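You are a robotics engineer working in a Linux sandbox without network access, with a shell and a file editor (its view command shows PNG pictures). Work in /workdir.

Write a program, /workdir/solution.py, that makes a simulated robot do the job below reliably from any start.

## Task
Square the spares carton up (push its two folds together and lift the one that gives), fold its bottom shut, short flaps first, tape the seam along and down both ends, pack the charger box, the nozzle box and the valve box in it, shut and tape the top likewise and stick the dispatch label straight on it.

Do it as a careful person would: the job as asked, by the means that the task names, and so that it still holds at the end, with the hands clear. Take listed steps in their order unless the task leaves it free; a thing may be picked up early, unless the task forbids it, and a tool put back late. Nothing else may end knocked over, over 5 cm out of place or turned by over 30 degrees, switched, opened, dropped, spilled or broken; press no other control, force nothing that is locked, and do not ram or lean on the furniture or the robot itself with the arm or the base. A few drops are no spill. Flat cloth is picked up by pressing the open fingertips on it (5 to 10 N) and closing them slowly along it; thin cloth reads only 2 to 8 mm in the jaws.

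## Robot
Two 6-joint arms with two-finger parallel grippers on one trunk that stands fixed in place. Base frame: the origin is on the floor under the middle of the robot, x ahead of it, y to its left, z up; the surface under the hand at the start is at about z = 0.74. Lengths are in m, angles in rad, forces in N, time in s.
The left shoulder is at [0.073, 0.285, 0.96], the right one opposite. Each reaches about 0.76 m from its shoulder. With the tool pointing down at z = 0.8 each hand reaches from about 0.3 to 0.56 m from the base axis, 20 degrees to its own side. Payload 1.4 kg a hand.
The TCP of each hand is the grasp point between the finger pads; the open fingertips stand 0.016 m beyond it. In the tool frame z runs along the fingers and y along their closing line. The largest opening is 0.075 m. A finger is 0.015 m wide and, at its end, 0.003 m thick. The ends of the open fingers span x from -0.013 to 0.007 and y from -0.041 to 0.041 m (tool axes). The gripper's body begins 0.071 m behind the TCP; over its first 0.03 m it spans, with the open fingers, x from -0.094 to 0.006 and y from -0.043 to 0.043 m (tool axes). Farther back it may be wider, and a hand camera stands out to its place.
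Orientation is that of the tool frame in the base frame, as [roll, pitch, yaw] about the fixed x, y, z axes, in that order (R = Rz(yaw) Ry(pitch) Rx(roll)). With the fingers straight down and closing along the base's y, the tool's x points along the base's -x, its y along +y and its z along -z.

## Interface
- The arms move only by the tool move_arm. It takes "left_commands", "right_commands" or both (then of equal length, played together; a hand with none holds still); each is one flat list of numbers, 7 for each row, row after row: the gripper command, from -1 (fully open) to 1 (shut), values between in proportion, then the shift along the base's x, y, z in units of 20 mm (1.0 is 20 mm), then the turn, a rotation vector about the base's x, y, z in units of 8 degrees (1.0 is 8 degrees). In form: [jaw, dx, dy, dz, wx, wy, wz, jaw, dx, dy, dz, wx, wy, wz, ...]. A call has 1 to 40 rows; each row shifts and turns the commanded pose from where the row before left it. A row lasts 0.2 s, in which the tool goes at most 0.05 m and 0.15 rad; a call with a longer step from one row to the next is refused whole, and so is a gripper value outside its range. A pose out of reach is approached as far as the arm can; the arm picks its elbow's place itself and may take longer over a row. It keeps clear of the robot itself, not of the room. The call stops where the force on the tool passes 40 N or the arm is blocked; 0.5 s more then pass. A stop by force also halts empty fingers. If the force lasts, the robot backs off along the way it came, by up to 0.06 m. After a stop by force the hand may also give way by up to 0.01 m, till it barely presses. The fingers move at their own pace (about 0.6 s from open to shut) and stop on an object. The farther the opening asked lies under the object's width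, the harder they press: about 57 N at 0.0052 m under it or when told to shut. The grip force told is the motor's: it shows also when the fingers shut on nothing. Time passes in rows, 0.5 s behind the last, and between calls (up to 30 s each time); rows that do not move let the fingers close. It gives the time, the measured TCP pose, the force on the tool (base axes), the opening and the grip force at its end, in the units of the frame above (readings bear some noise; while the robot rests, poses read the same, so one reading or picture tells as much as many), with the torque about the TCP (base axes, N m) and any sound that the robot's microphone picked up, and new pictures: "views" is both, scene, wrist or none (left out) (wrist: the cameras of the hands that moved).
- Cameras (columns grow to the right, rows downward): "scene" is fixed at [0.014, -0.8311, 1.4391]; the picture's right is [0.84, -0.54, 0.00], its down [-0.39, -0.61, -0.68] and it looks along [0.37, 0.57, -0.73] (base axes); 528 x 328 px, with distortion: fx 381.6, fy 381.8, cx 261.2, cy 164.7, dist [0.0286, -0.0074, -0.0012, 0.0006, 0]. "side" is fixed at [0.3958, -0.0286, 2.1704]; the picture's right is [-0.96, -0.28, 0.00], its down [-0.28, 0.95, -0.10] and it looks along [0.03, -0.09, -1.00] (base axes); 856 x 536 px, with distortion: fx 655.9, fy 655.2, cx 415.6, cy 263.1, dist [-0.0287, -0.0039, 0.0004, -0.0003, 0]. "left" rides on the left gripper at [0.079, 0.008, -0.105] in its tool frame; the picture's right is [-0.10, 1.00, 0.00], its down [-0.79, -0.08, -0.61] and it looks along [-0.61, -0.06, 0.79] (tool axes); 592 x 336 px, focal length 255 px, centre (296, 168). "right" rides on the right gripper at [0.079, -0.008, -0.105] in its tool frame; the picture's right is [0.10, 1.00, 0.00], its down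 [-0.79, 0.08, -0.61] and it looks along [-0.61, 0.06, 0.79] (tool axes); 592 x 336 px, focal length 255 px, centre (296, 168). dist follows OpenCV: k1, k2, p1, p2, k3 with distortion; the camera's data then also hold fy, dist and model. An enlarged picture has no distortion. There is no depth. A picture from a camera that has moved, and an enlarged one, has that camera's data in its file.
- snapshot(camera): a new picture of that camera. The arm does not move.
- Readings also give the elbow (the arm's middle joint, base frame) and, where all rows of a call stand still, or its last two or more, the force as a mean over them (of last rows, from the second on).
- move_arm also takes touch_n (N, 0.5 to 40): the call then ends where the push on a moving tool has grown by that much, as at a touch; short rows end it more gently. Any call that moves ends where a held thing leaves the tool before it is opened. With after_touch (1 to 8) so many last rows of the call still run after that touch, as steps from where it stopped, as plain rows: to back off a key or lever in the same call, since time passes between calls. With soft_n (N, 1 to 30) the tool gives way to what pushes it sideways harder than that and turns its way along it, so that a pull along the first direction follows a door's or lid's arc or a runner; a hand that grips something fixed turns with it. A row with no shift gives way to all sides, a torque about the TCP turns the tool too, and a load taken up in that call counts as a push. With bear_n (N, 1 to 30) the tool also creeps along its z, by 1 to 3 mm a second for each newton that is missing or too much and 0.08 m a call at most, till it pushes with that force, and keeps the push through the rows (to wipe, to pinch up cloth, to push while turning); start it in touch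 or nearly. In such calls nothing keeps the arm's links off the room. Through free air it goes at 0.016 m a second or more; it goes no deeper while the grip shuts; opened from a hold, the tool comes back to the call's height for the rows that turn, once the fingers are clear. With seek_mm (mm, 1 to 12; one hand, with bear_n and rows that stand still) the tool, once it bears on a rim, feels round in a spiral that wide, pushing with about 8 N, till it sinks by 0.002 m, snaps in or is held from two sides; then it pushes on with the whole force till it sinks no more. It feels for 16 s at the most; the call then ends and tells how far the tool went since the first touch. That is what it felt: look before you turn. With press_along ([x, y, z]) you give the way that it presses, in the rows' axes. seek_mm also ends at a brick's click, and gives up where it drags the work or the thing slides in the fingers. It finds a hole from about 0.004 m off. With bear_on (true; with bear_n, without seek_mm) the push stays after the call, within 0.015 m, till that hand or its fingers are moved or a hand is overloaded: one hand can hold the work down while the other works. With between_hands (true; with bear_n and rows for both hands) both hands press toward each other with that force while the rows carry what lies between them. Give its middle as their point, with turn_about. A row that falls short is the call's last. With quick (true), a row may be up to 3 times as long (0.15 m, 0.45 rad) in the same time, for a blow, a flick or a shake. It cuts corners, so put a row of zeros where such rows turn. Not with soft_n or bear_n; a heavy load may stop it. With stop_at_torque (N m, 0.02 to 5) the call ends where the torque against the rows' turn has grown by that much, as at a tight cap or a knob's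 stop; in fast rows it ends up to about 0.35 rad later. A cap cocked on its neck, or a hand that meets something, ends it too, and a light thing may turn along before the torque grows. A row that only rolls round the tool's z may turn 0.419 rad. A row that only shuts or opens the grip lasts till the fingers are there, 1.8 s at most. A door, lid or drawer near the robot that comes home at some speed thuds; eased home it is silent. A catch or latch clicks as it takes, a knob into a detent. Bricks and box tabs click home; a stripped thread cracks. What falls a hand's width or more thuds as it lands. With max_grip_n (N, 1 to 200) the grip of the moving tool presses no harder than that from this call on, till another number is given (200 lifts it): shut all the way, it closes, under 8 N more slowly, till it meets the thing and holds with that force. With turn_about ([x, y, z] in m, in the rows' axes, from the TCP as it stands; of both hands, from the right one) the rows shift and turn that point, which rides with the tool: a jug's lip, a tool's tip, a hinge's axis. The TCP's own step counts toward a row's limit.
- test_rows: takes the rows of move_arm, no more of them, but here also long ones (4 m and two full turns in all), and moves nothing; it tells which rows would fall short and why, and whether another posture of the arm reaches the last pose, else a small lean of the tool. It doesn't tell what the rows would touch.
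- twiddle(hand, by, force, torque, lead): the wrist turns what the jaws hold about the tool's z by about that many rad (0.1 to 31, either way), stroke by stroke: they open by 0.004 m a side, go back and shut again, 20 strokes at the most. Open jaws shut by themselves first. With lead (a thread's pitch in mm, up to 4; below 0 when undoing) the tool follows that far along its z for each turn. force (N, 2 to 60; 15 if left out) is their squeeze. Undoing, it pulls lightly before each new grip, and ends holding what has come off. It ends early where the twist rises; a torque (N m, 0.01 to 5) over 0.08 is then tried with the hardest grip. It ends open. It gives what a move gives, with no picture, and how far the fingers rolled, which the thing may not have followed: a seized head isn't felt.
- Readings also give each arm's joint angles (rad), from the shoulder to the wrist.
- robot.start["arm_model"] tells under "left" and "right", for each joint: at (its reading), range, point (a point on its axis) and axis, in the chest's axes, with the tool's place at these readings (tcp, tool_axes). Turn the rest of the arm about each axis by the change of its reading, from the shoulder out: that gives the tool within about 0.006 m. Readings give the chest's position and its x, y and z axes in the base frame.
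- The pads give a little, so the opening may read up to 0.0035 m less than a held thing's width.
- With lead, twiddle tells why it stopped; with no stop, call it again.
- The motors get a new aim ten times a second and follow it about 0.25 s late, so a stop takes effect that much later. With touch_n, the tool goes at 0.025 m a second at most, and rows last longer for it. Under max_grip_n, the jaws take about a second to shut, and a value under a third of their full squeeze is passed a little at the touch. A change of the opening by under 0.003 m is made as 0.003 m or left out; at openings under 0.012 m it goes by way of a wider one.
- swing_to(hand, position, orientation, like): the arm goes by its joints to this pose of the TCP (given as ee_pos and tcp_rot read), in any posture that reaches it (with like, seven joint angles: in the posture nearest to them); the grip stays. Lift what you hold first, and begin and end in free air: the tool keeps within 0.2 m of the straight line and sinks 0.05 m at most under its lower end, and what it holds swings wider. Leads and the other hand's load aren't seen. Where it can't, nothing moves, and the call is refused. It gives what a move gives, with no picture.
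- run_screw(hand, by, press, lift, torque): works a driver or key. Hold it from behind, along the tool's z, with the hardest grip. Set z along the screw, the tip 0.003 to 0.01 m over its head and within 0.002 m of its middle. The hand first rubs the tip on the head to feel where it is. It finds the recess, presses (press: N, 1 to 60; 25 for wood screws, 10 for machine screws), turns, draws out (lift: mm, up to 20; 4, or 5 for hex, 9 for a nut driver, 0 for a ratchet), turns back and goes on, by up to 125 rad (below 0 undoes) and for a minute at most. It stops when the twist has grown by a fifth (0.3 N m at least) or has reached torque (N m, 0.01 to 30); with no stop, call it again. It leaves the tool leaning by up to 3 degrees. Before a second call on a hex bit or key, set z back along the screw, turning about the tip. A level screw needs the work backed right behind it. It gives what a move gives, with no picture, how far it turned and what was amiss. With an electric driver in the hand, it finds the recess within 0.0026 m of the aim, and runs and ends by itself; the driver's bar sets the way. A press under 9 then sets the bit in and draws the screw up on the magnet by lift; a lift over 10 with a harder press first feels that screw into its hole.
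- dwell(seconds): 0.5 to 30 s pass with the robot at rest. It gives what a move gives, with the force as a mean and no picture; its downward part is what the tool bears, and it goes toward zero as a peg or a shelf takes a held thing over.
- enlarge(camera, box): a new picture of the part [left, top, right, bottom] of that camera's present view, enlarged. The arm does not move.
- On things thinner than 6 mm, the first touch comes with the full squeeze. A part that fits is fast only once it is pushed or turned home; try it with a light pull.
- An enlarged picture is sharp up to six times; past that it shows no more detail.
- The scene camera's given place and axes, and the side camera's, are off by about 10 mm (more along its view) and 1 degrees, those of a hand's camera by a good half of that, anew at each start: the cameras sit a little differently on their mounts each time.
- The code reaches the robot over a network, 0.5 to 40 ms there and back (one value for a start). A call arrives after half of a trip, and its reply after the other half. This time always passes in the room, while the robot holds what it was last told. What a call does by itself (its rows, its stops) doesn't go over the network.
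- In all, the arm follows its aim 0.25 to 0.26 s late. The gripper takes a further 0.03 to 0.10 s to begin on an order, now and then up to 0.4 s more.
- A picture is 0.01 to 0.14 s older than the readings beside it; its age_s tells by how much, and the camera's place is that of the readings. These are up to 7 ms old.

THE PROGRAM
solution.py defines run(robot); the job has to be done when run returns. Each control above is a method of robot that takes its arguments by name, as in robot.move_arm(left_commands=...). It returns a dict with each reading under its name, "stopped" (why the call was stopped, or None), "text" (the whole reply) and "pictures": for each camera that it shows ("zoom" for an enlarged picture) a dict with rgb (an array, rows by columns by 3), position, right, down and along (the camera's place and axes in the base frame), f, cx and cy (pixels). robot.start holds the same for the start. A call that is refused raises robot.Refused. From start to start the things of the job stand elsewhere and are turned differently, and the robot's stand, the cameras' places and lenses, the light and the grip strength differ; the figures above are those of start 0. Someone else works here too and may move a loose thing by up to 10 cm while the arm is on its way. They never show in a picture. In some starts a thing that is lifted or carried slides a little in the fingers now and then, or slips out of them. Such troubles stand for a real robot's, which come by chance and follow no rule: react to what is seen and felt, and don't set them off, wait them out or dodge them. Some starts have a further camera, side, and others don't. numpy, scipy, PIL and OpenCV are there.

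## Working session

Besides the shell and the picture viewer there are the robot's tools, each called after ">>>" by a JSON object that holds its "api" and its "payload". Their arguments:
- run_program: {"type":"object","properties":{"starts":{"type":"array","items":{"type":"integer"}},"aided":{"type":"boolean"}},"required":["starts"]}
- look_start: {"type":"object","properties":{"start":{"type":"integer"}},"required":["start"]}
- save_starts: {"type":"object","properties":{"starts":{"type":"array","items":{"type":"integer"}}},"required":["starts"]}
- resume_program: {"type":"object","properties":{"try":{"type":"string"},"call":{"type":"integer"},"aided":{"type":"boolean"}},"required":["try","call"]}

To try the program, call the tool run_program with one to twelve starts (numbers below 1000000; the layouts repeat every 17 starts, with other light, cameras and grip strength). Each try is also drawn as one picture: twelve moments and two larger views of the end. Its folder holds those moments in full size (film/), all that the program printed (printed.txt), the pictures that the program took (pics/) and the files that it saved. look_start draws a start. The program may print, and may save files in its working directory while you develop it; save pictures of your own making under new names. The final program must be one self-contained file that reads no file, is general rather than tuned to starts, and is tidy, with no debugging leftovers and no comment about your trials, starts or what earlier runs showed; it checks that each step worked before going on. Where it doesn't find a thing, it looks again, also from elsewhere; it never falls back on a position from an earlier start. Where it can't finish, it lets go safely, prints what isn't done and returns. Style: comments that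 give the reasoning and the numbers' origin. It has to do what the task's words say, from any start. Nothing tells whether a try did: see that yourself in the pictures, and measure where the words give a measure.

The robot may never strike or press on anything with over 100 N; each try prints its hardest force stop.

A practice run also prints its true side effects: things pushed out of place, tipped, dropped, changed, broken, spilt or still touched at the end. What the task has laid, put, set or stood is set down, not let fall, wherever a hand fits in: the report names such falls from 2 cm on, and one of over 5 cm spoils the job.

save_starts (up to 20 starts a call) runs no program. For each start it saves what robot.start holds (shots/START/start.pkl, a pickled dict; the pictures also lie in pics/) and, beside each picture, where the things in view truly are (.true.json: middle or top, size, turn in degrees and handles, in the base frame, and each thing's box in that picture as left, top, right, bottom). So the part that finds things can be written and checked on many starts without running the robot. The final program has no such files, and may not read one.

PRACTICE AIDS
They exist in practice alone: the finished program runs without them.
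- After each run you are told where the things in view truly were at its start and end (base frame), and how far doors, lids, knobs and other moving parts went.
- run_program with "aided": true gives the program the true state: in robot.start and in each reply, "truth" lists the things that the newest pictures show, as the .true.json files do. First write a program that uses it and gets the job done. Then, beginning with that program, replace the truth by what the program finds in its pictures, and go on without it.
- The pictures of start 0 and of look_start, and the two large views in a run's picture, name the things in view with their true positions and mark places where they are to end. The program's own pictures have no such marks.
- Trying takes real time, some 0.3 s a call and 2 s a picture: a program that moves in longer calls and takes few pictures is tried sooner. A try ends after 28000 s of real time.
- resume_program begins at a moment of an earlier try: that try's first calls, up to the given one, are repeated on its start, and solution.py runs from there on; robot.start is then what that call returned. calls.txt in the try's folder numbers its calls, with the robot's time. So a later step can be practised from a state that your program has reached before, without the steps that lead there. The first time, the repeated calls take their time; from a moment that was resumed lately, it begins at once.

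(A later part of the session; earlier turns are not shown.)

```bash
cd /workdir; cat src/e_look.py src/f_square.py
```

```text
# ---------------------------------------------------------------------------------------------
# Keeping track of the bench
# ---------------------------------------------------------------------------------------------

PARKED = vec(-0.3, -1.0, 2.2, 1.3, 1.57, 0)     # drawn back over its own mount, out of the fixed cameras' way
POLE = Block((-0.04, 0, 1.1), np.eye(3), (0.16, 0.16, 0.9))
# Till the bench has been seen, the arms stay above anything low on it, and off its far part where tall things stand.
UNSEEN = [Block((0.5, 0, TABLE), np.eye(3), (0.6, 2, 0.2)), Block((0.9, 0, 0.8), np.eye(3), (0.72, 2, 0.6))]
NEAR_SPREAD = dict(x=0.02, y=0.02, yaw=8)


class Bench:
    """The robot, its cameras, and where everything is believed to be."""

    def __init__(self, robot):
        self.rig = Rig(robot)
        self.arms = self.rig.arms
        pictures = robot.start["pictures"]
        self.errors = {name: self.arms[name].error if name in HANDS else np.zeros(6) for name in pictures}
        self.first = {name: View(name, picture, self.arms, self.errors) for name, picture in pictures.items()}
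        self.things, self.unseen = {}, UNSEEN
        self.table_edge = None

    def blocks(self, *without):
        return [POLE] + self.unseen + [b for name, values in self.things.items() if name not in without for b in obstacle(name, values)]

    def travel(self, hand, goal, *without, **options):
        self.rig.travel(hand, goal, self.blocks(*without), **options)

    def park(self, *hands):
        for hand in hands:
            if norm(self.arms[hand].aim - PARKED) > 0.1:
                self.travel(hand, PARKED)

    def room(self, points, *without):
        """The least gap from each set of points to the things on the bench."""
        spheres = np.concatenate([points, 0 * points[..., :1]], -1)
        return np.min([block.gap(spheres).min(-1) for block in self.blocks(*without)], axis=0)

    def comfort(self, hand, ways, *without, touched=(), beside=None):
        """How well a hand can take all these waypoints: 1 with 0.3 rad and 15 mm to spare, below 0 not at all.
        Its fingertips may touch the blocks in touched; the other hand takes the waypoints in beside meanwhile."""
        arm, other = self.arms[hand], self.arms[HANDS[hand == "left"]]
        q, spare = map(np.array, zip(*map(arm.joints, ways)))
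        ease = arm.ease(q, spare).min() / 0.3
        if ease < -0.3:
            return ease - 3
        gap = self.rig.clearance(hand, q, self.blocks(*without), ways[0].jaw, touched).min()
        if beside:
            facing = other.spheres(np.array([other.joints(way)[0] for way in beside]), beside[0].jaw)
            gap = min(gap, sphere_gap(arm.spheres(q, ways[0].jaw), facing).min())
        return min(1, ease, gap / 0.015)

    @staticmethod
    def choose(score, options):
        """Of the options (each with its cost first), the one that scores best after its cost, and its score."""
        best, best_score, best_net = None, -np.inf, -np.inf
        for cost, *option in sorted(options, key=lambda o: o[0]):
            if 1 - cost <= best_net:
                break
            value = score(*option)
            if value - cost > best_net:
                best, best_score, best_net = option, value, value - cost
        return best, best_score

    def snap(self, hand):
        """A picture from a hand's camera. It is older than its readings, so the arm has to be at rest."""
        for _ in range(3):
            before = self.arms[hand].q
            picture = self.rig.call("snapshot", camera=hand)["pictures"][hand]
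            if np.abs(self.arms[hand].q - before).max() < 0.002:
                break
            self.rig.call("dwell", seconds=0.5)
        return View(hand, picture, self.arms, self.errors)

    def zooms(self, point, radius):
        """Enlarged pictures round a point, from each fixed camera that has it in view."""
        views = []
        for name, view in self.first.items():
            uv = view.project(point)
            if name not in HANDS and ((uv > 0) & (uv < view.size)).all():
                half = min(view.f * radius / norm(point - view.place) / view.size[1], 0.5) * view.size
                uv = np.clip(uv, half, view.size - half)
                reply = self.rig.call("enlarge", camera=name, box=[int(v) for v in (*(uv - half), *(uv + half))])
                views.append(View(name, reply["pictures"]["zoom"], self.arms, self.errors))
        return views

    def vantages(self, hand, target, distances, heights=(45, 60, 78)):
        """Free postures in which the hand's camera has the target in the upper part of its picture, above the fingers."""
        arm, camera = self.arms[hand], self.first[hand]
        postures = []
        for distance in distances:
            for height in heights:
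                for around in range(0, 360, 20):
                    sight = heading(around) * cos(height) - Z * sin(height)
                    for roll in range(-90, 91, 30):
                        R = frame(sight, heading(around - 90)) @ turn(Z, roll) @ turn(X, -8) @ camera.axes.T
                        q, spare = arm.joints(Way(target - sight * distance - R @ camera.place, R))
                        if arm.ease(q, spare) > 0.1 and abs(q[0]) < 1.5:
                            postures.append(q)
        postures = np.reshape(postures, (-1, 6))
        postures = postures[self.rig.clearance(hand, postures, self.blocks()) > 0.035]
        if not len(postures):
            raise Trouble(f"the {hand} hand finds no place to look from")
        return postures

    def look(self, hand, target, distance=0.3, count=1, heights=(45, 60, 78)):
        """Pictures of the target from count places: the handiest one, and then others well apart from it."""
        arm = self.arms[hand]
        postures = self.vantages(hand, target, (distance, distance * 1.25), heights)
        p, R, _ = arm.true(postures)
        sights = unit(target - p - R @ self.first[hand].place)
        views, cost = [], np.zeros(len(postures))
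        for _ in range(count):
            best = np.argmin(cost + norm(postures - arm.aim))
            self.travel(hand, postures[best])
            views.append(self.snap(hand))
            cost += 8 * np.maximum(0, 0.6 - norm(sights - sights[best]))
        return views

    def find_flat(self, views):
        """The flat carton: a tan rectangle whose upper layer has its slots 35 mm from the middle, toward the left fold."""
        size = (LENGTH + WIDTH, LONG_WALL + 2 * FLAP)
        score, x, y, yaw = rectangles(views, "card", TABLE + 0.008, size, 0.03, wanted=1)[0]
        return flat_carton(x, y, yaw) if score > 0.35 else None

    def slots_first(self, views, values):
        """The flat carton's values, turned by half a turn if its slots lie on the other side."""
        carton, dark = Carton(values), []
        for along in (-0.035, 0.035):
            points = carton.centre + Z * 0.006 + np.outer(np.r_[-0.12:-0.06:8j, 0.06:0.12:8j], carton.w) + carton.u * along
            lines = points[:, None] + np.linspace(-0.012, 0.012, 25)[:, None] * carton.u
            shades = np.vstack([sample(np.float32(v.rgb[..., 0]), v.project(lines[v.sees(points)])) for v in views])
            dark.append(np.mean(1 - shades.min(1) / (np.median(shades, axis=1) + 1)))
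        return dict(values, yaw=wrap(values["yaw"] + 180 * (dark[1] > dark[0])))

    def calibrate(self):
        """Find the errors of both arms and all cameras, with the flat carton as the target."""
        self.park(*HANDS)
        middle = vec(0.45, -0.2, TABLE)
        views = self.zooms(middle, 1.0)
        carton = self.find_flat(views) or self.find_flat(views + self.look("right", middle, 0.4, 3))
        if not carton:
            raise Trouble("the flat carton was not found")
        middle = Carton(carton).centre
        self.park(*HANDS)
        views = self.zooms(middle, 0.3)
        for hand in HANDS[::-1]:
            # Twelve postures as unlike as can be show each joint's error to about 2 mm at the fingers.
            postures = self.vantages(hand, middle, (0.28, 0.36, 0.44), (38, 50, 65, 80))
            chosen = [postures[np.argmin(norm(postures - self.arms[hand].aim))]]
            while len(chosen) < 12:
                chosen.append(postures[np.argmax(np.min([norm((postures - q) * vec(2, 1.5, 1, 1, 1, 0.7)) for q in chosen], 0))])
            while chosen:
                self.travel(hand, chosen.pop(np.argmin(norm(chosen - self.arms[hand].aim))))
                views.append(self.snap(hand))
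            self.park(hand)
        spread = dict(x=0.03, y=0.03, yaw=6, **{v.camera: ERROR_SPREAD if v.camera in HANDS else FIXED_SPREAD for v in views})
        for reaches in ((0.05, 0.04, 0.025, 0.012), (0.05, 0.025, 0.012, 0.006, 0.004, 0.003)):
            carton = fit(views, carton_model, dict(carton, **{name: 0 * e for name, e in self.errors.items()}), spread, reaches)
            support, carton = carton.support, self.slots_first(views, flat_carton(carton["x"], carton["y"], carton["yaw"]))
        return (carton, views) if support > 0.7 else (None, views)

    def candidates(self, name, views):
        """Rough places at which a thing may be, from maps of its paint."""
        if name == "leaflet":
            return [search(views[::4], leaflet_model, dict(x=0.8, y=-0.2, yaw=0), 0.22, 35, 0.02)]
        if name == "gun":
            found = rectangles(views, "red", TABLE + 0.038, (0.126, 0.028), wanted=2)
            return [dict(zip("xy", vec(x, y, 0) - frame(-Z, heading(a)) @ HANDLE.centre), yaw=a)
                    for _, x, y, yaw in found for a in (yaw, yaw + 180)]
        if name == "feeder":
            found = rectangles(views, "white", TABLE + FEEDER[2], LABEL, wanted=4)
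            return [dict(x=x, y=y, yaw=a) for _, x, y, yaw in found for a in (yaw, yaw + 180)]
        size, paint = BOXES[name]
        found = rectangles(views, paint, TABLE + size[2], size[:2], allowed=self.clear_of(name), wanted=4)
        return [dict(name=name, x=x, y=y, yaw=a) for _, x, y, yaw in found for a in (yaw, yaw + 90)]

    def clear_of(self, name):
        """The cells of the map that lie over the table and under no other thing."""
        points = np.dstack([PLAN, np.full(PLAN.shape[:2], TABLE + 0.07), np.zeros(PLAN.shape[:2])])
        gaps = [b.gap(points) for other in ("leaflet", "feeder", "gun") if other != name and other in self.things
                for b in obstacle(other, self.things[other])]
        return (np.min(gaps + [PLAN[..., 0] - self.table_edge], 0) > 0.015)

    def find(self, name, views):
        """Find a thing anywhere in these views; None if nothing fits well."""
        fits = [fit(views, MODELS[name], guess, NEAR_SPREAD) for guess in self.candidates(name, views)]
        best = max(fits, key=Fit.merit)
        return best if best.support > 0.35 and best.count > 25 else None

    def refit(self, name, views, *variants, **spread):
        """Bring a thing's values up to date, from the last ones or variants of them. If it was moved, it is sought 13 cm round."""
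        model, spread = MODELS[name], dict(NEAR_SPREAD, **spread)
        guesses = [dict(self.things[name], **variant) for variant in variants or [{}]]
        best = max((fit(views, model, guess, spread) for guess in guesses), key=Fit.merit)
        if best.support < 0.6:
            best = max([best] + [fit(views, model, search(views, model, guess, 0.13, 40), spread) for guess in guesses], key=Fit.merit)
        if best.support > 0.3 and best.count > 20:
            self.things[name] = best
        return best

    def survey(self):
        """Calibrate, then find the table's edge and everything on the table."""
        for _ in range(3):      # a poor fit means that the carton was moved meanwhile
            carton, views = self.calibrate()
            if carton:
                break
        else:
            raise Trouble("the cameras could not be calibrated")
        self.things["carton"] = carton
        for view in views:
            view.maps.pop("robot", None)
        middle = Carton(carton).centre
        views = views[::2] + self.zooms(middle, 1.0)
        covered = (plan_view(views, "table", TABLE)[0] + plan_view(views, "card", TABLE)[0])[:, np.abs(PLAN[0, :, 1] - middle[1]) < 0.45]
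        self.table_edge = PLAN[np.argmax(np.median(covered, axis=1) > 0.6), 0, 0]
        for hand, names, spots in (("right", ("leaflet", "gun"), [(0.45, -0.6), (0.65, -0.3)]),
                                   ("left", ("feeder", *BOXES), [(0.35, 0.12), (0.55, 0.15)])):
            for count in (1, 3):
                missing = [name for name in names if name not in self.things]
                if missing:
                    views += [v for spot in spots for v in self.look(hand, vec(*spot, TABLE), 0.36, count)]
                for name in missing:
                    found = self.find(name, views)
                    if found:
                        self.things[name] = found
            self.park(hand)
        missing = [name for name in MODELS if name not in self.things]
        if missing:
            raise Trouble("not found: " + ", ".join(missing))
        self.unseen = []



# ---------------------------------------------------------------------------------------------
# Squaring the carton up
# ---------------------------------------------------------------------------------------------

class Squarer(Bench):
    """Pushes the carton about, opens it into a tube and stands that on end."""

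    @property
    def carton(self):
        return Carton(self.things["carton"])

    def spot(self):
        """Where both arms work best: 0.4 m out and 0.2 m to the right, if the table's edge and the leaflet allow."""
        front = leaflet_front(self.things["leaflet"]).corners()[:, 0].min()
        return max(min(0.40, front - 0.17), self.table_edge + 0.12), -0.20

    def see_carton(self, *variants, hands=HANDS, **spread):
        """Fit the carton anew, from the fixed cameras and from these hands."""
        middle = self.carton.centre
        views = [view for hand in hands for view in self.look(hand, middle, 0.36)] + self.zooms(middle, 0.3)
        return self.refit("carton", views, *variants, **spread)

    def pushes(self, goal):
        """Straight pushes on the carton's outline [(start, direction, length)], those first that bring it nearest to goal.

        It slides as a plate whose friction acts 0.14 m from its middle; the fingertip holds within 30 degrees of square."""
        carton, arm_of_friction = self.carton, 0.14
        flat = carton.shear < 10
        half = vec(LENGTH / 2 + WIDTH / 2 * flat + BOARD, LONG_WALL / 2 + FLAP if carton.rests == "lying" else WIDTH / 2 + BOARD, 0)
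        sides = [(side, np.cross(Z, side)) for side in (X, Y, -X, -Y) if flat or carton.rests != "lying" or side[0]]
        # On a lying tube only the walls between the flaps are firm.
        reach = half * 0.8 if flat or carton.rests != "lying" else vec(0, LONG_WALL / 3, 0)
        starts, inward, ways = map(np.array, zip(*[(side * half + s * along * reach, -side, -turn(Z, carton.yaw + slant) @ side)
                                                   for side, along in sides for s in np.linspace(-1, 1, 7) for slant in (-25, 0, 25)]))
        rim = np.vstack([side * half + np.linspace(-1, 1, 9)[:, None] * np.cross(Z, side) * half for side in (X, Y, -X, -Y)])
        place, yaw = np.tile(vec(*carton.centre[:2], TABLE + 0.02), (len(ways), 1)), np.full(len(ways), np.radians(carton.yaw))
        allowed = min(0.012, self.room(place[0] + rim @ turn(Z, carton.yaw).T, "carton") - 0.002)
        found, alive = [], np.ones(len(ways), bool)

        def off():
            return np.hypot(norm(place[:, :2] - vec(goal["x"], goal["y"])), 0.2 * np.radians(wrap(np.degrees(yaw) - goal["yaw"])))

        before = off()
        for step in range(1, 15):
            axes = spin(Z, yaw)
            lever = np.cross(Z, (axes @ starts[..., None])[..., 0])
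            force = ways - lever * ((lever * ways).sum(1) / (arm_of_friction ** 2 + norm(lever) ** 2))[:, None]
            place, yaw = place + 0.01 * force, yaw + 0.01 * (lever * force).sum(1) / arm_of_friction ** 2
            alive &= (unit(force) * (axes @ inward[..., None])[..., 0]).sum(1) > cos(30)
            alive &= self.room(place[:, None] + rim @ np.swapaxes(axes, 1, 2), "carton") > allowed
            alive &= place[:, 0] > min(self.table_edge + 0.11, carton.centre[0])
            after = off()
            found += [(after[i], i, 0.01 * step) for i in np.flatnonzero(alive & (after < before - 0.006))]
        height = TABLE if flat else carton.centre[2] - 0.03
        best = {i: length for _, i, length in sorted(found, reverse=True)}
        order = dict.fromkeys(i for _, i, _ in sorted(found))
        return [(vec(*carton.centre[:2], height) + turn(Z, carton.yaw) @ starts[i], ways[i], best[i]) for i in order]

    def shove(self, goal):
        """One push with a fingertip toward the goal; False if there is none that helps."""
        carton = self.carton

        def ways(R):
            before, end = tip_at(start - 0.022 * direction, R, 0), tip_at(start + (length - 0.004) * direction, R, 0, 1.5 * direction)
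            return [before.back(0.05), before.shifted(Z * 0.006), before, end, end.shifted(-0.02 * direction).back(0.04)]

        def score(hand, R):
            # A finger that leans into its way digs into the table, as friction swings it down.
            arm = self.arms[hand]
            levers = arm.levers(arm.joints(ways(R)[2])[0], arm.point)
            give = levers.T @ (levers[:, 2] / STIFFNESS)
            return min(self.comfort(hand, ways(R)[:3], "carton", touched=carton.blocks()), self.comfort(hand, ways(R)[3:], "carton"),
                       1 if start[2] > TABLE else 1.2 - give @ direction / give[2])

        for start, direction, length in self.pushes(goal)[:40]:
            options = [(tilt / 150 + abs(off) / 400 + abs(roll) / 400, hand, pointing(bearing(start - arm.mount) + off, tilt, roll))
                       for hand, arm in self.arms.items() for tilt in (0, 20, 45) for off in (-50, 0, 50) for roll in (-60, 0, 60)]
            (hand, R), ease = self.choose(score, options)
            if ease > 0.3 and (start - 0.022 * direction)[0] > self.table_edge + 0.01:
                break
        else:
            return False
        self.park(HANDS[hand == "left"])
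        self.travel(hand, ways(R)[0])
        self.rig.move(speed=0.08, **{hand: ways(R)[1]})
        self.rig.trim(hand)
        self.rig.move(speed=0.05, **{hand: ways(R)[2:]})
        moved = carton.centre + direction * length * 0.7
        self.see_carton({}, dict(x=moved[0], y=moved[1]), hands=[hand])
        return True

    def bring(self, yaw, ease):
        """Push the carton to a place near the work spot, till ease(carton) says that the next step has room."""
        def score(goal):
            return min(ease(goal), self.room(goal.points(), "carton") / 0.02)

        if ease(self.carton) < 0.4:
            x, y = self.spot()
            places = [((abs(dx) + abs(dy)) * 2 + abs(twist) / 100, self.carton.but(x=x + dx, y=y + dy, yaw=yaw + twist))
                      for dx in (0, 0.04) for dy in (0.04, 0, -0.04, -0.08, -0.12, -0.16) for twist in (-12, 0, 12)]
            (goal,), _ = self.choose(score, places)
            for _ in range(12):
                if not self.shove(goal.values) or ease(self.carton) > 0.4:
                    break
        if ease(self.carton) < -0.2:
            raise Trouble("the carton could not be pushed to a place with room")

    @staticmethod
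    def squeeze(carton, steps, slide, lean, left_ahead, right_ahead):
        """Waypoints of both hands' shut fingertips at the two folds, for steps of (shear, force, gap, share of the slide).

        The left one leans toward its fold and is pressed on the table as a stop. The right one stands upright
        and takes its fold up along the arc. Once the tube is well open, both slide it to the right."""
        u, w = carton.u, carton.w
        fold = vec(*carton.centre[:2], TABLE) - u * ((LENGTH + WIDTH * cos(carton.shear)) / 2 + 0.006)
        upright, left, right = frame(-Z, -w), [], []
        for shear, force, gap, share in steps:
            at, risen, anchored = fold + u * slide * share, min(shear, 90), shear < 62
            wall, out = u * cos(shear) + Z * sin(shear), u * sin(shear) - Z * cos(shear)
            R = turn(w, -lean - (35 - lean) * share) @ turn(u, left_ahead) @ upright
            down = (2 + 0.6 * force) * (anchored and force > 0)
            left.append(tip_at(at - u * 0.005 + wall * 0.014 * (not anchored), R, 0, u * force - Z * down))
            R = turn(w, 0.3 * risen) @ turn(u, right_ahead + 0.2 * risen) @ upright
            # Up to 90 degrees the fold rides 15 mm up the finger; beyond, the tip bears on the wall below it.
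            riding = WIDTH * wall + u * 0.006 - Z * min(0.008 + 0.0001 * shear, WIDTH * sin(shear) - 0.003)
            tip = riding + ramp(shear, 100, 20) * (0.145 * wall + 0.007 * out - riding)
            right.append(tip_at(at + u * (LENGTH + gap) + tip, R, 0, -u * force - Z * 2 * ramp(shear, 100, 20) * (force > 0)))
        return left, right

    def plan_squeeze(self, carton):
        """The slide and the hands' leans that suit this place best, and how well they do."""
        steps = [(0, 0, 0.024, 0), (30, 0, 0, 0), (65, 0, 0, 0), (65, 0, 0, 0.5), (65, 0, 0, 1), (102, 0, 0, 1)]
        slides = np.arange(0, 0.15, 0.02)
        # Bent past square, the tube leans out 13 cm over its left fold.
        bent = [carton.but(shear=142, **dict(zip("xy", carton.centre + carton.u * (s + WIDTH / 2 * (cos(142) - cos(carton.shear)))))) for s in slides]
        room = {s: self.room(c.points(), "carton") / 0.02 for s, c in zip(slides, bent)}
        # The tube's middle comes to lie 85 mm to the left of the flat carton's; the slide should bring it to the work spot.
        options = [(abs((carton.centre + carton.u * (slide - 0.085))[1] - self.spot()[1]) * 3 + (35 - lean) / 80 + abs(ahead - 10) / 200, slide, lean, ahead)
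                   for slide in slides for lean in (35, 25, 15) for ahead in (10, 25, 40)]
        left, left_ease = self.choose(lambda s, *o: min(room[s], self.comfort("left", self.squeeze(carton, steps, s, *o, 0)[0], "carton")), options)
        beside = self.squeeze(carton, steps, *left, 0)[0]
        right, right_ease = self.choose(lambda a: self.comfort("right", self.squeeze(carton, steps, *left, a)[1], "carton", beside=beside),
                                        [(abs(ahead - 10) / 200, ahead) for ahead in (-5, 10, 25, 40)])
        return min(left_ease, right_ease), left + right

    def square(self):
        """Push the folds together, lift the right one, and bend the tube past square so that it stays open."""
        self.bring(-85, lambda carton: self.plan_squeeze(carton)[0])
        carton, rig = self.carton, self.rig
        ease, plan = self.plan_squeeze(carton)
        self.note("plan", np.array(plan), ease)

        def go(*steps, hands=HANDS, **options):
            steps = [step + (0, 0)[len(step) - 2:] for step in steps]
            rig.move(**{hand: way for hand, way in zip(HANDS, self.squeeze(carton, steps, *plan)) if hand in hands}, **options)
            self.note(steps[-1], span())

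        def span():
            return norm(np.subtract(*[p + R[:, 2] * TIP for p, R, _ in (arm.true() for arm in self.arms.values())]))

        self.park(*HANDS)
        starts = {hand: way for hand, (way,) in zip(HANDS, self.squeeze(carton, [(0, 0, 0.024, 0)], *plan))}
        for hand, way in starts.items():
            self.travel(hand, way.shifted(Z * 0.05))
        rig.move(speed=0.06, **{hand: way.shifted(Z * 0.005) for hand, way in starts.items()})
        rig.trim(*HANDS)
        go((0, 0.1, 0.024), (0, 2), (0, 5), speed=0.03)
        go((10, 10), speed=0.03, wait=0.4)
        go((10, 15), (10, 26), (10, 26), (10, 12), (10, 10), rate=60, wait=0.4)
        go((20, 10), (35, 8), speed=0.04, wait=0.4)
        go((45, 5), (58, 3.5), (65, 3), speed=0.06)
        go((65, 3, 0, 1), speed=0.06)
        go((78, 2, 0, 1), (90, 1.5, 0, 1), (102, 1.5, 0, 1), speed=0.06)
        rig.move(left=[self.arms["left"].here().back(0.05), self.arms["left"].here().back(0.1).shifted(Z * 0.02 - self.carton.u * 0.06)])
        self.note("left off")
        self.park("left")
        go((115, 1.5, 0, 1), (130, 1.5, 0, 1), (142, 2, 0, 1), hands=["right"], speed=0.05, wait=2)
        go((125, 1, 0, 1), (110, 0, 0, 1), (90, 0, 0, 1), (75, 0, 0.03, 1), hands=["right"], speed=0.07)
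        rig.move(right=self.arms["right"].here().back(0.05))
        x, y, _ = carton.centre + carton.u * (plan[0] - WIDTH / 2 * cos(carton.shear))
        self.things["carton"] = dict(carton.values, x=x, y=y, shear=85)
        self.see_carton({}, dict(shear=55), dict(shear=105), shear=15)
```

```bash
cd /workdir; cat dev/h.py dev/L dev/fake.py dev/off.py; cat solution.py
```

```text
"""dev harness: builds src/*.py into the module job, logs, pickles"""
import os
os.environ.setdefault('OPENBLAS_NUM_THREADS','1'); os.environ.setdefault('OMP_NUM_THREADS','1')
import sys,glob,pickle,time,types,json,traceback,hashlib
SRC=''.join(open(f).read() for f in sorted(glob.glob('/workdir/src/*.py')))
INRUN='/runs/' in os.getcwd()
path=os.path.abspath('job_src.txt') if INRUN else '/tmp/job_src.py'
open(path,'w').write(SRC)
job=types.ModuleType('job'); sys.modules['job']=job; exec(compile(SRC,path,'exec'),job.__dict__)
from job import *
cv2.setNumThreads(1)
np.set_printoptions(precision=3,suppress=True,linewidth=220,legacy='1.25')
Top=[c for c in job.__dict__.values() if isinstance(c,type) and issubclass(c,Bench)][-1]
def things(r): return {t['name'].replace('spares carton','c'):t for t in r.get('truth') or []}
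class Dev:
    """wraps the robot: counts calls, keeps the truth, logs"""
    def __init__(s,robot,n=0):
        s.robot=robot; s.start=robot.start; s.Refused=robot.Refused; s.n=n; s.T=things(robot.start); s.fresh=set(s.T); s.t=robot.start.get('time_s',0); s.f=open('log.txt','w') if INRUN else sys.stdout; s.last=robot.start
    def log(s,*a): print(f'[{s.n} {s.t:.0f}s]',*a,file=s.f); s.f.flush()
    def __getattr__(s,name):
        def call(**k):
            r=getattr(s.robot,name)(**k); s.n+=1; s.t=r.get('time_s',s.t); s.last=r
            if name in('snapshot','enlarge'): t=things(r); s.T.update(t); s.fresh=set(t)
            x=[l[:90] for l in r['text'].split('\n') if l.lower().startswith(('heard','sound'))]
            if x or r.get('stopped'): s.log('  ',x,(r.get('stopped') or '')[:150])
            return r
        return call
def dump(b,name=None):
    r=b.rig.robot; b.rig.robot=None
    for v in b.first.values(): v.maps={}
    try: pickle.dump((b.__dict__,r.n,r.T),open(name or f'state_{r.n}.pkl','wb'))
    finally: b.rig.robot=r
def restore(robot,name):
    D,n,T=pickle.load(open(name if name[0]=='/' else '/workdir/runs/'+name,'rb')); b=Top.__new__(Top); b.__dict__.update(D)
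    d=Dev(robot,n); d.T=dict(T,**d.T); b.rig.robot=d; b.rig.read(robot.start); return b,d
def begin(robot):
    """a bench after its survey, from the cache if this start was surveyed before"""
    d=Dev(robot); b=Top(d); f='/workdir/dev/cache/'+hashlib.md5(np.round(robot.start['pictures']['scene']['position'],4).tobytes()).hexdigest()[:8]+'.pkl'
    if os.path.exists(f):
        b.things,e,b.table_edge,T=pickle.load(open(f,'rb')); b.unseen=[]; d.T=dict(T,**d.T)
        for k in e: b.errors[k][:]=e[k]
    else:
        b.survey(); pickle.dump((b.things,b.errors,b.table_edge,d.T),open(f,'wb')); d.log(compare(b,d.T),'edge %.3f'%b.table_edge)
    return b,d
def cstr(T,fresh=None):
    g=lambda n:(T['c '+n]['now'] if 'c '+n in T and (fresh is None or 'c '+n in fresh) else None)
    f=lambda v:'-' if v is None else '%.0f'%v if abs(v)>9 or abs(v)<1 else '%.1f'%v
    t=T.get('c') if fresh is None or 'c' in fresh else None
    sh=[v for v in(g('left wall'),g('right wall')) if v is not None]
    o='sh '+f(sh[0] if sh else None)
    for e in('bottom','top'): o+=' %s '%e[0]+','.join(f(g(f'{k} {e} flap')) for k in('left','right','front','back'))
    if t: o+=' wall(%.3f,%.3f,%.3f) yaw %.0f tilt %.0f'%(*t['centre'],t['yaw'],t['tilt'])
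    return o
def note(b,*a,truth=True):
    d=b.rig.robot; o=''
    if truth and INRUN and d.start.get('truth') is not None:
        d.snapshot(camera='side' if 'side' in b.first else 'scene'); o=cstr(d.T,d.fresh)
    d.log(*[round(x,3) if isinstance(x,float) else x for x in a],'|',o,'|',*['%s miss%s felt%s'%(h[0],np.round(r.miss()*1e3).astype(int),np.round(r.felt()).astype(int)) for h,r in b.arms.items() if r.push.any()])
Bench.note=note
def vstr(f): return ' '.join('%s %s'%(k,('%.3f' if k in'xy' else '%.0f')%v) for k,v in f.items() if isinstance(v,(int,float)) and v)+' (%.2f %d)'%(getattr(f,'support',0),getattr(f,'count',0))
_refit=Bench.refit
def refit(b,name,views,*a,**k):
    old=dict(b.things[name]); f=_refit(b,name,views,*a,**k); d=b.rig.robot
    d.log('refit',name,vstr(f),'|',cstr(d.T) if name=='carton' else compare(b,d.T,name))
    if INRUN:
        for v in views: v.maps={}
        pickle.dump((name,old,f,views,d.T),open(f'fit_{d.n}.pkl','wb'))
    return f
Bench.refit=refit
def compare(b,T,only=None):
    o=[]
    for n,tn,dy,per in(('gun','red tape gun',0,360),('feeder','dispatch label',90,360),('leaflet','carton leaflet',90,360),('charger box',0,0,180),('nozzle box',0,0,180),('valve box',0,90,180)):
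        t=T.get(tn or n); v=b.things.get(n)
        if only and n!=only: continue
        if t and v: o.append('%s %d,%d,%.0f(%.2f %d)'%(n[:3],(v['x']-t['centre'][0])*1e3,(v['y']-t['centre'][1])*1e3,wrap(v['yaw']-t['yaw']-dy,per),getattr(v,'support',0),getattr(v,'count',0)))
        elif not v: o.append(n[:3]+' MISSING')
    return ' '.join(o)
def steps(b,d,*names):
    """run steps, saving the state after each"""
    try:
        for n in names:
            getattr(b,n)() if isinstance(n,str) else n(); dump(b); d.log('DONE',n if isinstance(n,str) else '')
    except Trouble as e: d.log('TROUBLE',e,[f'{f.name}:{f.lineno}' for f in traceback.extract_tb(e.__traceback__)][1:]); dump(b)
    except Exception: d.log(traceback.format_exc()[-900:])
    d.log('cpu %.0f'%time.process_time())
def why(b,hand,ways,*without,touched=(),beside=None):
    a=b.arms[hand]; o=[]
    for i,w in enumerate(ways):
        q,sp=a.joints(w); m=np.minimum(q-RANGE[:,0],RANGE[:,1]-q)-vec(0,0,0,0,.25,0); S=a.spheres(q,ways[0].jaw)
        body=np.delete(S,15+np.flatnonzero(hand_spheres(0)[:,2]>TIP-.04),axis=0)
        g={n:min(k.gap(S).min() for k in obstacle(n,v)) for n,v in b.things.items() if n not in without}
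        g.update(table=(body[:,2]-body[:,3]).min()-TABLE,self=sphere_gap(S[15:],S[:9]),pole=POLE.gap(S).min())
        if len(touched): g['touched']=min(k.gap(body).min() for k in touched)
        if beside: ot=b.arms[HANDS[hand=='left']]; bw=beside[min(i,len(beside)-1)]; g['arm']=sphere_gap(S,ot.spheres(ot.joints(bw)[0],beside[0].jaw))
        n=min(g,key=g.get); o.append('J%d %.2f%s %s %d'%(m.argmin()+1,m.min(),' reach %.3f'%sp if sp<.03 else '',n[:5],g[n]*1e3))
    return ' | '.join(o)
#!/bin/bash
# logs of the last run (or run $1), filtered; $2 = tail count; $3 = sed expr
r=${1:-$(ls /workdir/runs | tail -1 | cut -c1-3)}; [ "$r" = . ] && r=$(ls /workdir/runs | tail -1 | cut -c1-3)
for d in /workdir/runs/${r}_*; do echo "== ${d##*/}"; tail -n ${2:-60} $d/log.txt | sed -E 's/ [bt] (-?0?,){3}-?0?( |$)/ /g; s/ [bt] (-?0?,){3}-?0?( |$)/ /g' | cut -c1-${3:-220}; done
"""fake robot: follows commands exactly, for dry runs"""
from h import *
class Fake:
    class Refused(Exception): pass
    def __init__(s,n=10):
        s.start=pickle.load(open(f'/workdir/shots/{n}/start.pkl','rb')); s.r=dict(s.start); s.t=0
        tr={}
        for f in glob.glob(f'/workdir/shots/{n}/pics/*.true.json'):
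            d=json.load(open(f)); d=d.get('things',d) if isinstance(d,dict) else d
            for t in d: tr[t['name']]=t
        s.start['truth']=list(tr.values())
    def move_arm(s,**k):
        for h in HANDS:
            if h+'_commands' in k:
                p=np.array(s.r[h+'_ee_pos']); R=Rotation.from_euler('xyz',s.r[h+'_tcp_rot']).as_matrix(); rows=np.reshape(k[h+'_commands'],(-1,7)); assert len(rows)<=40
                for r in rows: p=p+r[1:4]*.02; R=matrix(r[4:]*np.radians(8))@R
                s.r[h+'_ee_pos']=p; s.r[h+'_tcp_rot']=Rotation.from_matrix(R).as_euler('xyz'); s.r[h+'_gripper_width']=(1-r[0])/2*OPEN
        s.t+=len(rows)*.2+.5
        return dict(s.r,stopped=None,text='')
    def snapshot(s,camera): return dict(s.r,text='')
    def enlarge(s,camera,box): return dict(s.r,text='',pictures={'zoom':s.start['pictures'][camera]})
"""offline helpers on the saved views of run 039"""
from h import *
STARTS=(0,1,3,5,7,8,9,10,12,13,14,16)
def load(s):
    T,d=pickle.load(open(f'/workdir/runs/039_start{s}/data.pkl','rb'))
    arms={n:Arm(n) for n in HANDS}; err={n:a.error for n,a in arms.items()}; err.update(scene=np.zeros(6),side=np.zeros(6)); V=[]
    for x in d:
        T.update(x['T'])
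        if x['tag']=='plain': continue
        for n in HANDS: arms[n].q=x['q'][n]
        v=View(x['cam'],x['pic'],arms,err); v.tag=x['tag']; V.append(v)
    t=T['c left wall']; ax=-unit(vec(*t['axis'][:2],0)); u=np.cross(ax,Z); c=np.array(t['centre'])+u*.12
    return T,V,arms,err,(c[0],c[1],bearing(u))
def draw(v,parts,scale=1):
    im=cv2.resize(v.rgb[:,:,::-1],None,fx=scale,fy=scale,interpolation=cv2.INTER_CUBIC)
    if parts:
        w,o,p=v.outline(parts); uv=v.project(w@np.vstack([c for c,_ in parts])); o=unit((o@v.pose()[1])[:,:2]); off,f=v.edges(uv,o,p,np.full(len(uv),3.))
        for a,b,c in zip(uv,off,f): cv2.circle(im,tuple(np.round(((a+.5)*scale-.5)*4).astype(int)),4,(255,0,255) if not c else (0,255,255) if abs(b)<1.5 else (0,0,255),-1,cv2.LINE_AA,2)
    return im
def sheet(ims,cols=3,w=528,name='/workdir/pics/a.png'):
    ims=[cv2.resize(i,(w,int(w*.6)),interpolation=cv2.INTER_AREA) for i in ims]
    while len(ims)%cols: ims.append(ims[0]*0)
    cv2.imwrite(name,np.vstack([np.hstack(ims[i:i+cols]) for i in range(0,len(ims),cols)]))
import sys; sys.path.insert(0,'/workdir/dev')
from h import *
def run(robot):
    try: b,d=begin(robot)
    except Trouble as e: open('log.txt','a').write('TROUBLE %s'%e); return
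    steps(b,d,'square')
```

```bash
cd /workdir; cat dev/rig2.py | sed -n 95,255p
```

```text
            for h in way: s.show(h,tag)
        s.save()
        return r
    def trim(s,*hs):
        for h in hs: s.bias[h]=s.bias[h]-(s.qm(h)-s.qd[h])
        for h in hs:
            e=s.qd[h]-s.qm(h); flip=(np.abs(e)>0.004)&(e*s.dir[h]<0)
            s.dir[h][flip]=np.sign(e[flip]); s.bias[h][flip]-=e[flip]*0.5
        return s.move(**{h:(None,None) for h in hs},tag='trim')
    def resync(s,h):
        p,R=s.pose(h); s.swing(h,p+Z*0.01,R); s.qd[h]=kin.ik(h,*s.cmd[h])[0]; s.des[h]=fkx(h,s.qd[h],s.cal[h]); s.bias[h]=np.zeros(6); s.dir[h]=np.zeros(6)
    def park(s,h,q=(-.7,-.3,2.0,1.2,1.57,0)): s.move(**{h:fkx(h,np.array(q),s.cal[h])},joint=True,v=0.2,w=0.7,quiet=True)
ROLLER=A(0.136,0.053,0)
def gunR(lead,lean):
    """gun axes (f,l,axis) for travel direction lead (horizontal); lean 0: points down, 90: points against the travel"""
    lead=unit(lead); f=-Z*np.cos(D(lean))-lead*np.sin(D(lean)); l=lead*np.cos(D(lean))-Z*np.sin(D(lean))
    return np.column_stack([f,l,np.cross(f,l)])
def guntool(g,roller,G):
    gp,T=g.mem['grip']; return (np.asarray(roller)+G@(gp-ROLLER),G@T)
def gunnow(g):
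    gp,T=g.mem['grip']; p,R=g.true('right'); G=R@T.T; return p+G@(ROLLER-gp),G
def pickgun(g,beta=25,f0=-0.058):
    h='right'
    t=g.things()['red tape gun']; a=D(t['yaw']); f=A(np.cos(a),np.sin(a),0); l=np.cross(-Z,f); c=np.array(t['centre'])
    G=np.column_stack([f,l,-Z]); gp=A(f0,0.0175,0.004); b=D(beta); T=frame(A(np.sin(b),0,np.cos(b)),x=-X)
    g.mem['grip']=(gp,T); p=c+G@gp; R=G@T; g.mem['gunhome']=(p,R)
    g.move(right=(p-R[:,2]*0.1,R,-0.5),joint=True,v=0.2)
    g.move(right=(p-R[:,2]*0.03,R)); g.move(right=(p,R),v=0.05)
    g.move(right=(p,R,1),hold=5)
    g.load[h]=(0.55,T.T@(A(0.015,0,0)-gp))
    g.move(right=(p+Z*0.12,R),v=0.08)
def pickrev(g,c,yaw,beta=15,f0=-0.048,turn=15):
    h='right'
    def GG(a): f=A(np.cos(D(a)),np.sin(D(a)),0); return np.column_stack([f,np.cross(-Z,f),-Z])
    gp=A(f0,0.0175,0.002); b=D(beta); T=frame(A(np.sin(b),0,np.cos(b)),x=X)
    g.mem['grip']=(gp,T); p=np.array(c)+GG(yaw)@gp; R=GG(yaw+turn)@T; g.mem['gunhome']=(p,R)
    g.move(right=(p-R[:,2]*0.1,R,-0.7,np.zeros(3)),joint=True,v=0.2,quiet=True)
    g.move(right=(p-R[:,2]*0.03,R),quiet=True); g.move(right=(p,R),v=0.05)
    g.move(right=(p,R,1),hold=5)
    g.load[h]=(0.55,T.T@(A(0.015,0,0)-gp)); g.fpt[h]=T.T@(ROLLER-gp)
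    g.move(right=(p+Z*0.12,R),v=0.08)
def gshow(g,tag=''):
    r,G=gunnow(g); t=g.things().get('red tape gun')
    g.log(tag,'roller',r,'axis',G[:,2],'lean %.0f'%np.degrees(np.arctan2(-G[2,1],-G[2,0])),'F',np.round(g.r['right_ft_force']).astype(int),'w%.1f'%(g.r['right_gripper_width']*1e3),'' if t is None else ('dtruth',np.round((np.array(t['centre'])-(r-G@ROLLER))*1e3)))
def lead_of(gam): return A(np.cos(D(gam)),np.sin(D(gam)),0)
PALM={'left':(60,-1,20),'right':(45,1,12)}
def palm(h,C,gam,t,half=0.1235,F=0,jaw=-1):
    inw,side,n0=PALM[h]; lead=lead_of(gam); w=np.cross(lead,Z); i=lead if h=='right' else -lead
    n=D(n0+t); z=i*np.sin(D(inw))+(w*np.cos(n)-Z*np.sin(n))*np.cos(D(inw)); R=frame(z,x=i*side)
    edge=(0.007 if side>0 else -0.013)
    return (*tipose(C-i*half-R[:,0]*edge,R),jaw,i*F)
def cstate(g,tag=''):
    g.call('snapshot',camera='side'); g.truth(tag)
def body(yaw,t):
    u=A(np.cos(D(yaw)),np.sin(D(yaw)),0); w=np.cross(Z,u)
    return rot(-u,D(t))@np.column_stack([u,w,Z])
def flapgrip(s,al,side=-1,depth=0.019,half=0.1375):
    z=A(np.sin(D(al)),np.cos(D(al)),0); x=side*A(np.cos(D(al)),-np.sin(D(al)),0)
    return A(s,-half+depth,0.087),frame(z,x=x)
def standup(g,c0,y0,c1,y1,s=-0.04,al=58,t0=12,shots=False,up=0.1375,dn=0.1375):
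    gp,T=flapgrip(s,al,half=up)
    def pose(t,lift=0.0):
        f=t/90; B=body(y0+(y1-y0)*f,t); hh=0.74+dn*np.sin(D(t))+0.0885*np.cos(D(t))+lift
        c=np.r_[np.array(c0[:2])*(1-f)+np.array(c1[:2])*f,hh]
        return c+B@gp,body(y0+(y1-y0)*f,t0+t*(90-t0)/90)@T
    p,R=pose(0); w=body(y0,0)[:,1]
    g.move(left=(p-w*0.06+Z*0.06,R,-1),joint=True,v=0.2,quiet=True)
    g.move(left=(p-w*0.06,R),quiet=True); g.move(left=(p,R),v=0.06)
    if shots: g.shot('pre',p)
    g.move(left=(p,R,1),hold=4)
    g.move(left=[pose(t,0.015) for t in range(5,46,10)],v=0.08,w=0.4)
    if shots: g.shot('45',p)
    g.move(left=[pose(t,0.015) for t in range(50,91,10)],v=0.08,w=0.4)
    if shots: g.shot('90',p)
    p,R=pose(90); g.move(left=(p,R),v=0.04)
    g.move(left=(p,R,-0.2),hold=3); g.move(left=(p+Z*0.02-R[:,2]*0.06,R),v=0.08)
def axes(yaw):
    u=A(np.cos(D(yaw)),np.sin(D(yaw)),0); return u,np.cross(Z,u)
def foldR(h,yaw,lean=30,fwd=10):
    u,w=axes(yaw); i=u if h=='left' else -u
    return frame(-Z+i*np.tan(D(lean))+w*np.tan(D(fwd)),x=-i)
def shortpt(h,c,yaw,hz,phi,r,dw=0,off=0.008):
    u,w=axes(yaw); i=u if h=='left' else -u; a=D(phi)
    return A(c[0],c[1],hz)-i*0.1218+w*dw+r*(Z*np.cos(a)+i*np.sin(a))+off*(Z*np.sin(a)-i*np.cos(a))
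def fR(h,yaw,lean,fwd,psi):
    u,w=axes(yaw); i=u if h=='left' else -u
    return frame(-Z+i*np.tan(D(lean))+w*np.tan(D(fwd)),x=-i*np.cos(D(psi))-w*np.sin(D(psi)))
def longpt(sg,c,yaw,hz,psi,r,du=0,off=0.008):
    """sg=-1 near flap, +1 far flap"""
    u,w=axes(yaw); i=-sg*w; a=D(psi)
    return A(c[0],c[1],hz)-i*0.0868+u*du+r*(Z*np.cos(a)+i*np.sin(a))+off*(Z*np.sin(a)-i*np.cos(a))
def cpose(g):
    g.call('snapshot',camera='side'); g.truth(); t=g.things().get('c inside')
    if t is None: return g.mem['cp']
    g.mem['cp']=(A(*t['top'][:2]),t['yaw']); return g.mem['cp']
def lR(yaw,az,tilt,psi=0):
    u,w=axes(yaw); d=u*np.cos(D(az))+w*np.sin(D(az)); z=d*np.sin(D(tilt))-Z*np.cos(D(tilt))
    return frame(z,x=-d)@rot(Z,D(psi))
def jawfor(o): return 1-2*o/0.075
def foldlong(g,c,yaw,hz,shots=False,tilt=58,az=10,uhold=-0.06,Fh=16):
    u,w=axes(yaw); RL=lR(yaw,az,tilt); RR=lR(yaw,125,42); n=RL[:,1]*np.sign(RL[:,1]@w)
    def nrm(sg,psi): return -sg*w*np.cos(D(psi))-Z*np.sin(D(psi))
    def L(psi,o=0.035,du=-0.01,r=0.07,F=0,up=0):
        return (*tipose(longpt(1,c,yaw,hz,psi,r,du,0.004)-n*o/2+Z*up,RL),jawfor(o),F*nrm(1,psi))
    def Rr(psi,du=-0.01,r=0.07,F=0,up=0): return (*tipose(longpt(-1,c,yaw,hz,psi,r,du)+Z*up,RR),1,F*nrm(-1,psi))
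    g.move(left=L(-12,0.05,up=0.05),right=Rr(-30,up=0.02),joint=True,quiet=True)
    g.move(left=L(-12,0.05),right=Rr(-15),v=0.08)
    if shots: g.shot('pre',A(*c,.95))
    g.move(left=[L(p,F=f) for p,f in((0,0),(15,1.5),(30,3),(40,4))],right=[Rr(p,F=f) for p,f in((0,0),(15,1.5),(30,3),(40,4))],v=0.05)
    if shots: g.shot('40',A(*c,.95))
    g.move(left=[L(p,du=d,F=5) for p,d in((42,-.015),(45,-.025),(50,-.04))],right=[Rr(p,du=d,F=f,r=r) for p,d,f,r in((55,0,5,.07),(72,.02,6,.065),(90,.04,9,.06))],v=0.05)
    if shots: g.shot('near',A(*c,.95))
    hold=(*tipose(A(*c,hz+0.008)+u*uhold,RL),-1,-Z*Fh)
    g.move(left=[L(62,du=uhold,F=6),L(72,0.075,du=uhold,F=7,r=.06),hold],v=0.05)
    if shots: g.shot('both',A(*c,.95))
    g.move(right=[Rr(90,.04,.06),Rr(90,.06,.03,up=0.08)])
def foldlong(g,c,yaw,hz,shots=False,tilt=58,az=8,uhold=-0.05,Fh=13):
    u,w=axes(yaw); RL=lR(yaw,az,tilt); RR=lR(yaw,125,42)
    def nrm(sg,psi): return -sg*w*np.cos(D(psi))-Z*np.sin(D(psi))
    def L(psi,du=0,r=0.072,F=0,up=0,o=0): return (*tipose(longpt(1,c,yaw,hz,psi,r,du,0.007)+Z*up,RL),jawfor(o),F*nrm(1,psi))
    def Rr(psi,du=0,r=0.072,F=0,up=0): return (*tipose(longpt(-1,c,yaw,hz,psi,r,du,0.009)+Z*up,RR),1,F*nrm(-1,psi))
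    g.move(left=L(-20,up=0.05),right=Rr(-30,up=0.02),joint=True,quiet=True)
    g.move(left=L(-20),right=Rr(-20),v=0.08); g.trim('left','right')
    if shots: g.shot('pre',A(*c,.95))
    seq=((0,0,0),(10,4,0),(20,6,0),(35,6,0),(50,6,0))
    g.move(left=[L(p,F=f) for p,f,d in seq],right=[Rr(p,F=f) for p,f,d in seq],v=0.05)
    if shots: g.shot('50',A(*c,.95))
    seq=((62,6,.015),(76,7,.03),(90,8,.04))
    g.move(left=[L(p,-d,F=f,r=.067) for p,f,d in seq],right=[Rr(p,d,F=f,r=.067) for p,f,d in seq],v=0.05)
    if shots: g.shot('90',A(*c,.95))
    def hold(F,up=0): return (*tipose(A(*c,hz+0.008+up)+u*uhold,RL),jawfor(0.04),-Z*F)
    g.move(left=[L(84,-.04,F=5,r=.067),hold(5,0.006),hold(Fh)],v=0.03)
    if shots: g.shot('both',A(*c,.95))
    g.move(right=[Rr(90,.04,.06),Rr(90,.06,.03,up=0.08)])
def fest(g,h):
    """force on the tool point from the joints' lag behind the command (friction of known direction removed)"""
    qc=kin.ik(h,*g.cmd[h])[0]; q=g.qm(h); p,R,pts,ax=kin.chain(h,q)
    tau=(qc-q-LAG*g.dir[h]-g.bias[h])*KP
    if g.load[h] is not None:
        m,c=g.load[h]; tau=tau-np.einsum('ij,ij->i',ax,np.cross(p+R@c-pts,Z*9.8*m))
    Jm=np.cross(ax,p+R@g.fpt[h]-pts); W=1/(LAG*KP)
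    return np.linalg.lstsq(Jm*W[:,None],tau*W,rcond=None)[0]
def tshow(g,c,yaw,tag=''):
    u,w=axes(yaw); r,G=gunnow(g); d=r-A(*c,.93); F=fest(g,'right'); FL=fest(g,'left')
    g.log(tag,'roller s %.0f w %.0f z %.0f'%(-d@u*1e3,d@w*1e3,d[2]*1e3),'lean %.0f'%np.degrees(np.arctan2(G[:,0]@u,-G[2,0])),'push lead %.1f w %.1f z %.1f'%(-F@u,F@w,F[2]),'left z %.1f'%FL[2])
def gunfit(g,G0=None):
    from scipy.optimize import least_squares
    t=g.things().get('red tape gun')
    if t is None: return None
    if G0 is None: G0=gunnow(g)[1]
    c=np.array(t['centre']); d=np.array(t['handles'][0])-c
    def res(x):
        G=Rot.from_rotvec(x).as_matrix()@G0; hz=np.hypot(G[0,0],G[1,0])
        return np.r_[(G@A(-.0935,.0175,0)-d)/.0005,(np.degrees(np.arccos(-G[2,2]))-t['tilt'])/.3,((np.degrees(np.arctan2(G[1,0],G[0,0]))-t['yaw']+180)%360-180)/.3*hz]
    r=least_squares(res,np.zeros(3)); return c,Rot.from_rotvec(r.x).as_matrix()@G0,r.cost
def regrip(g):
    o=gunfit(g)
    if o is None: g.log('no gun'); return
    c,G,cost=o; p,R=g.true('right'); T0=g.mem['grip'][1]; gp=G.T@(p-c); T=G.T@R
    g.log('regrip gp',gp*1e3,'turn',np.round(np.degrees(rv(T@T0.T)),1),'cost %.1f'%cost)
    g.mem['grip']=(gp,T); g.fpt['right']=T.T@(ROLLER-gp)
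```

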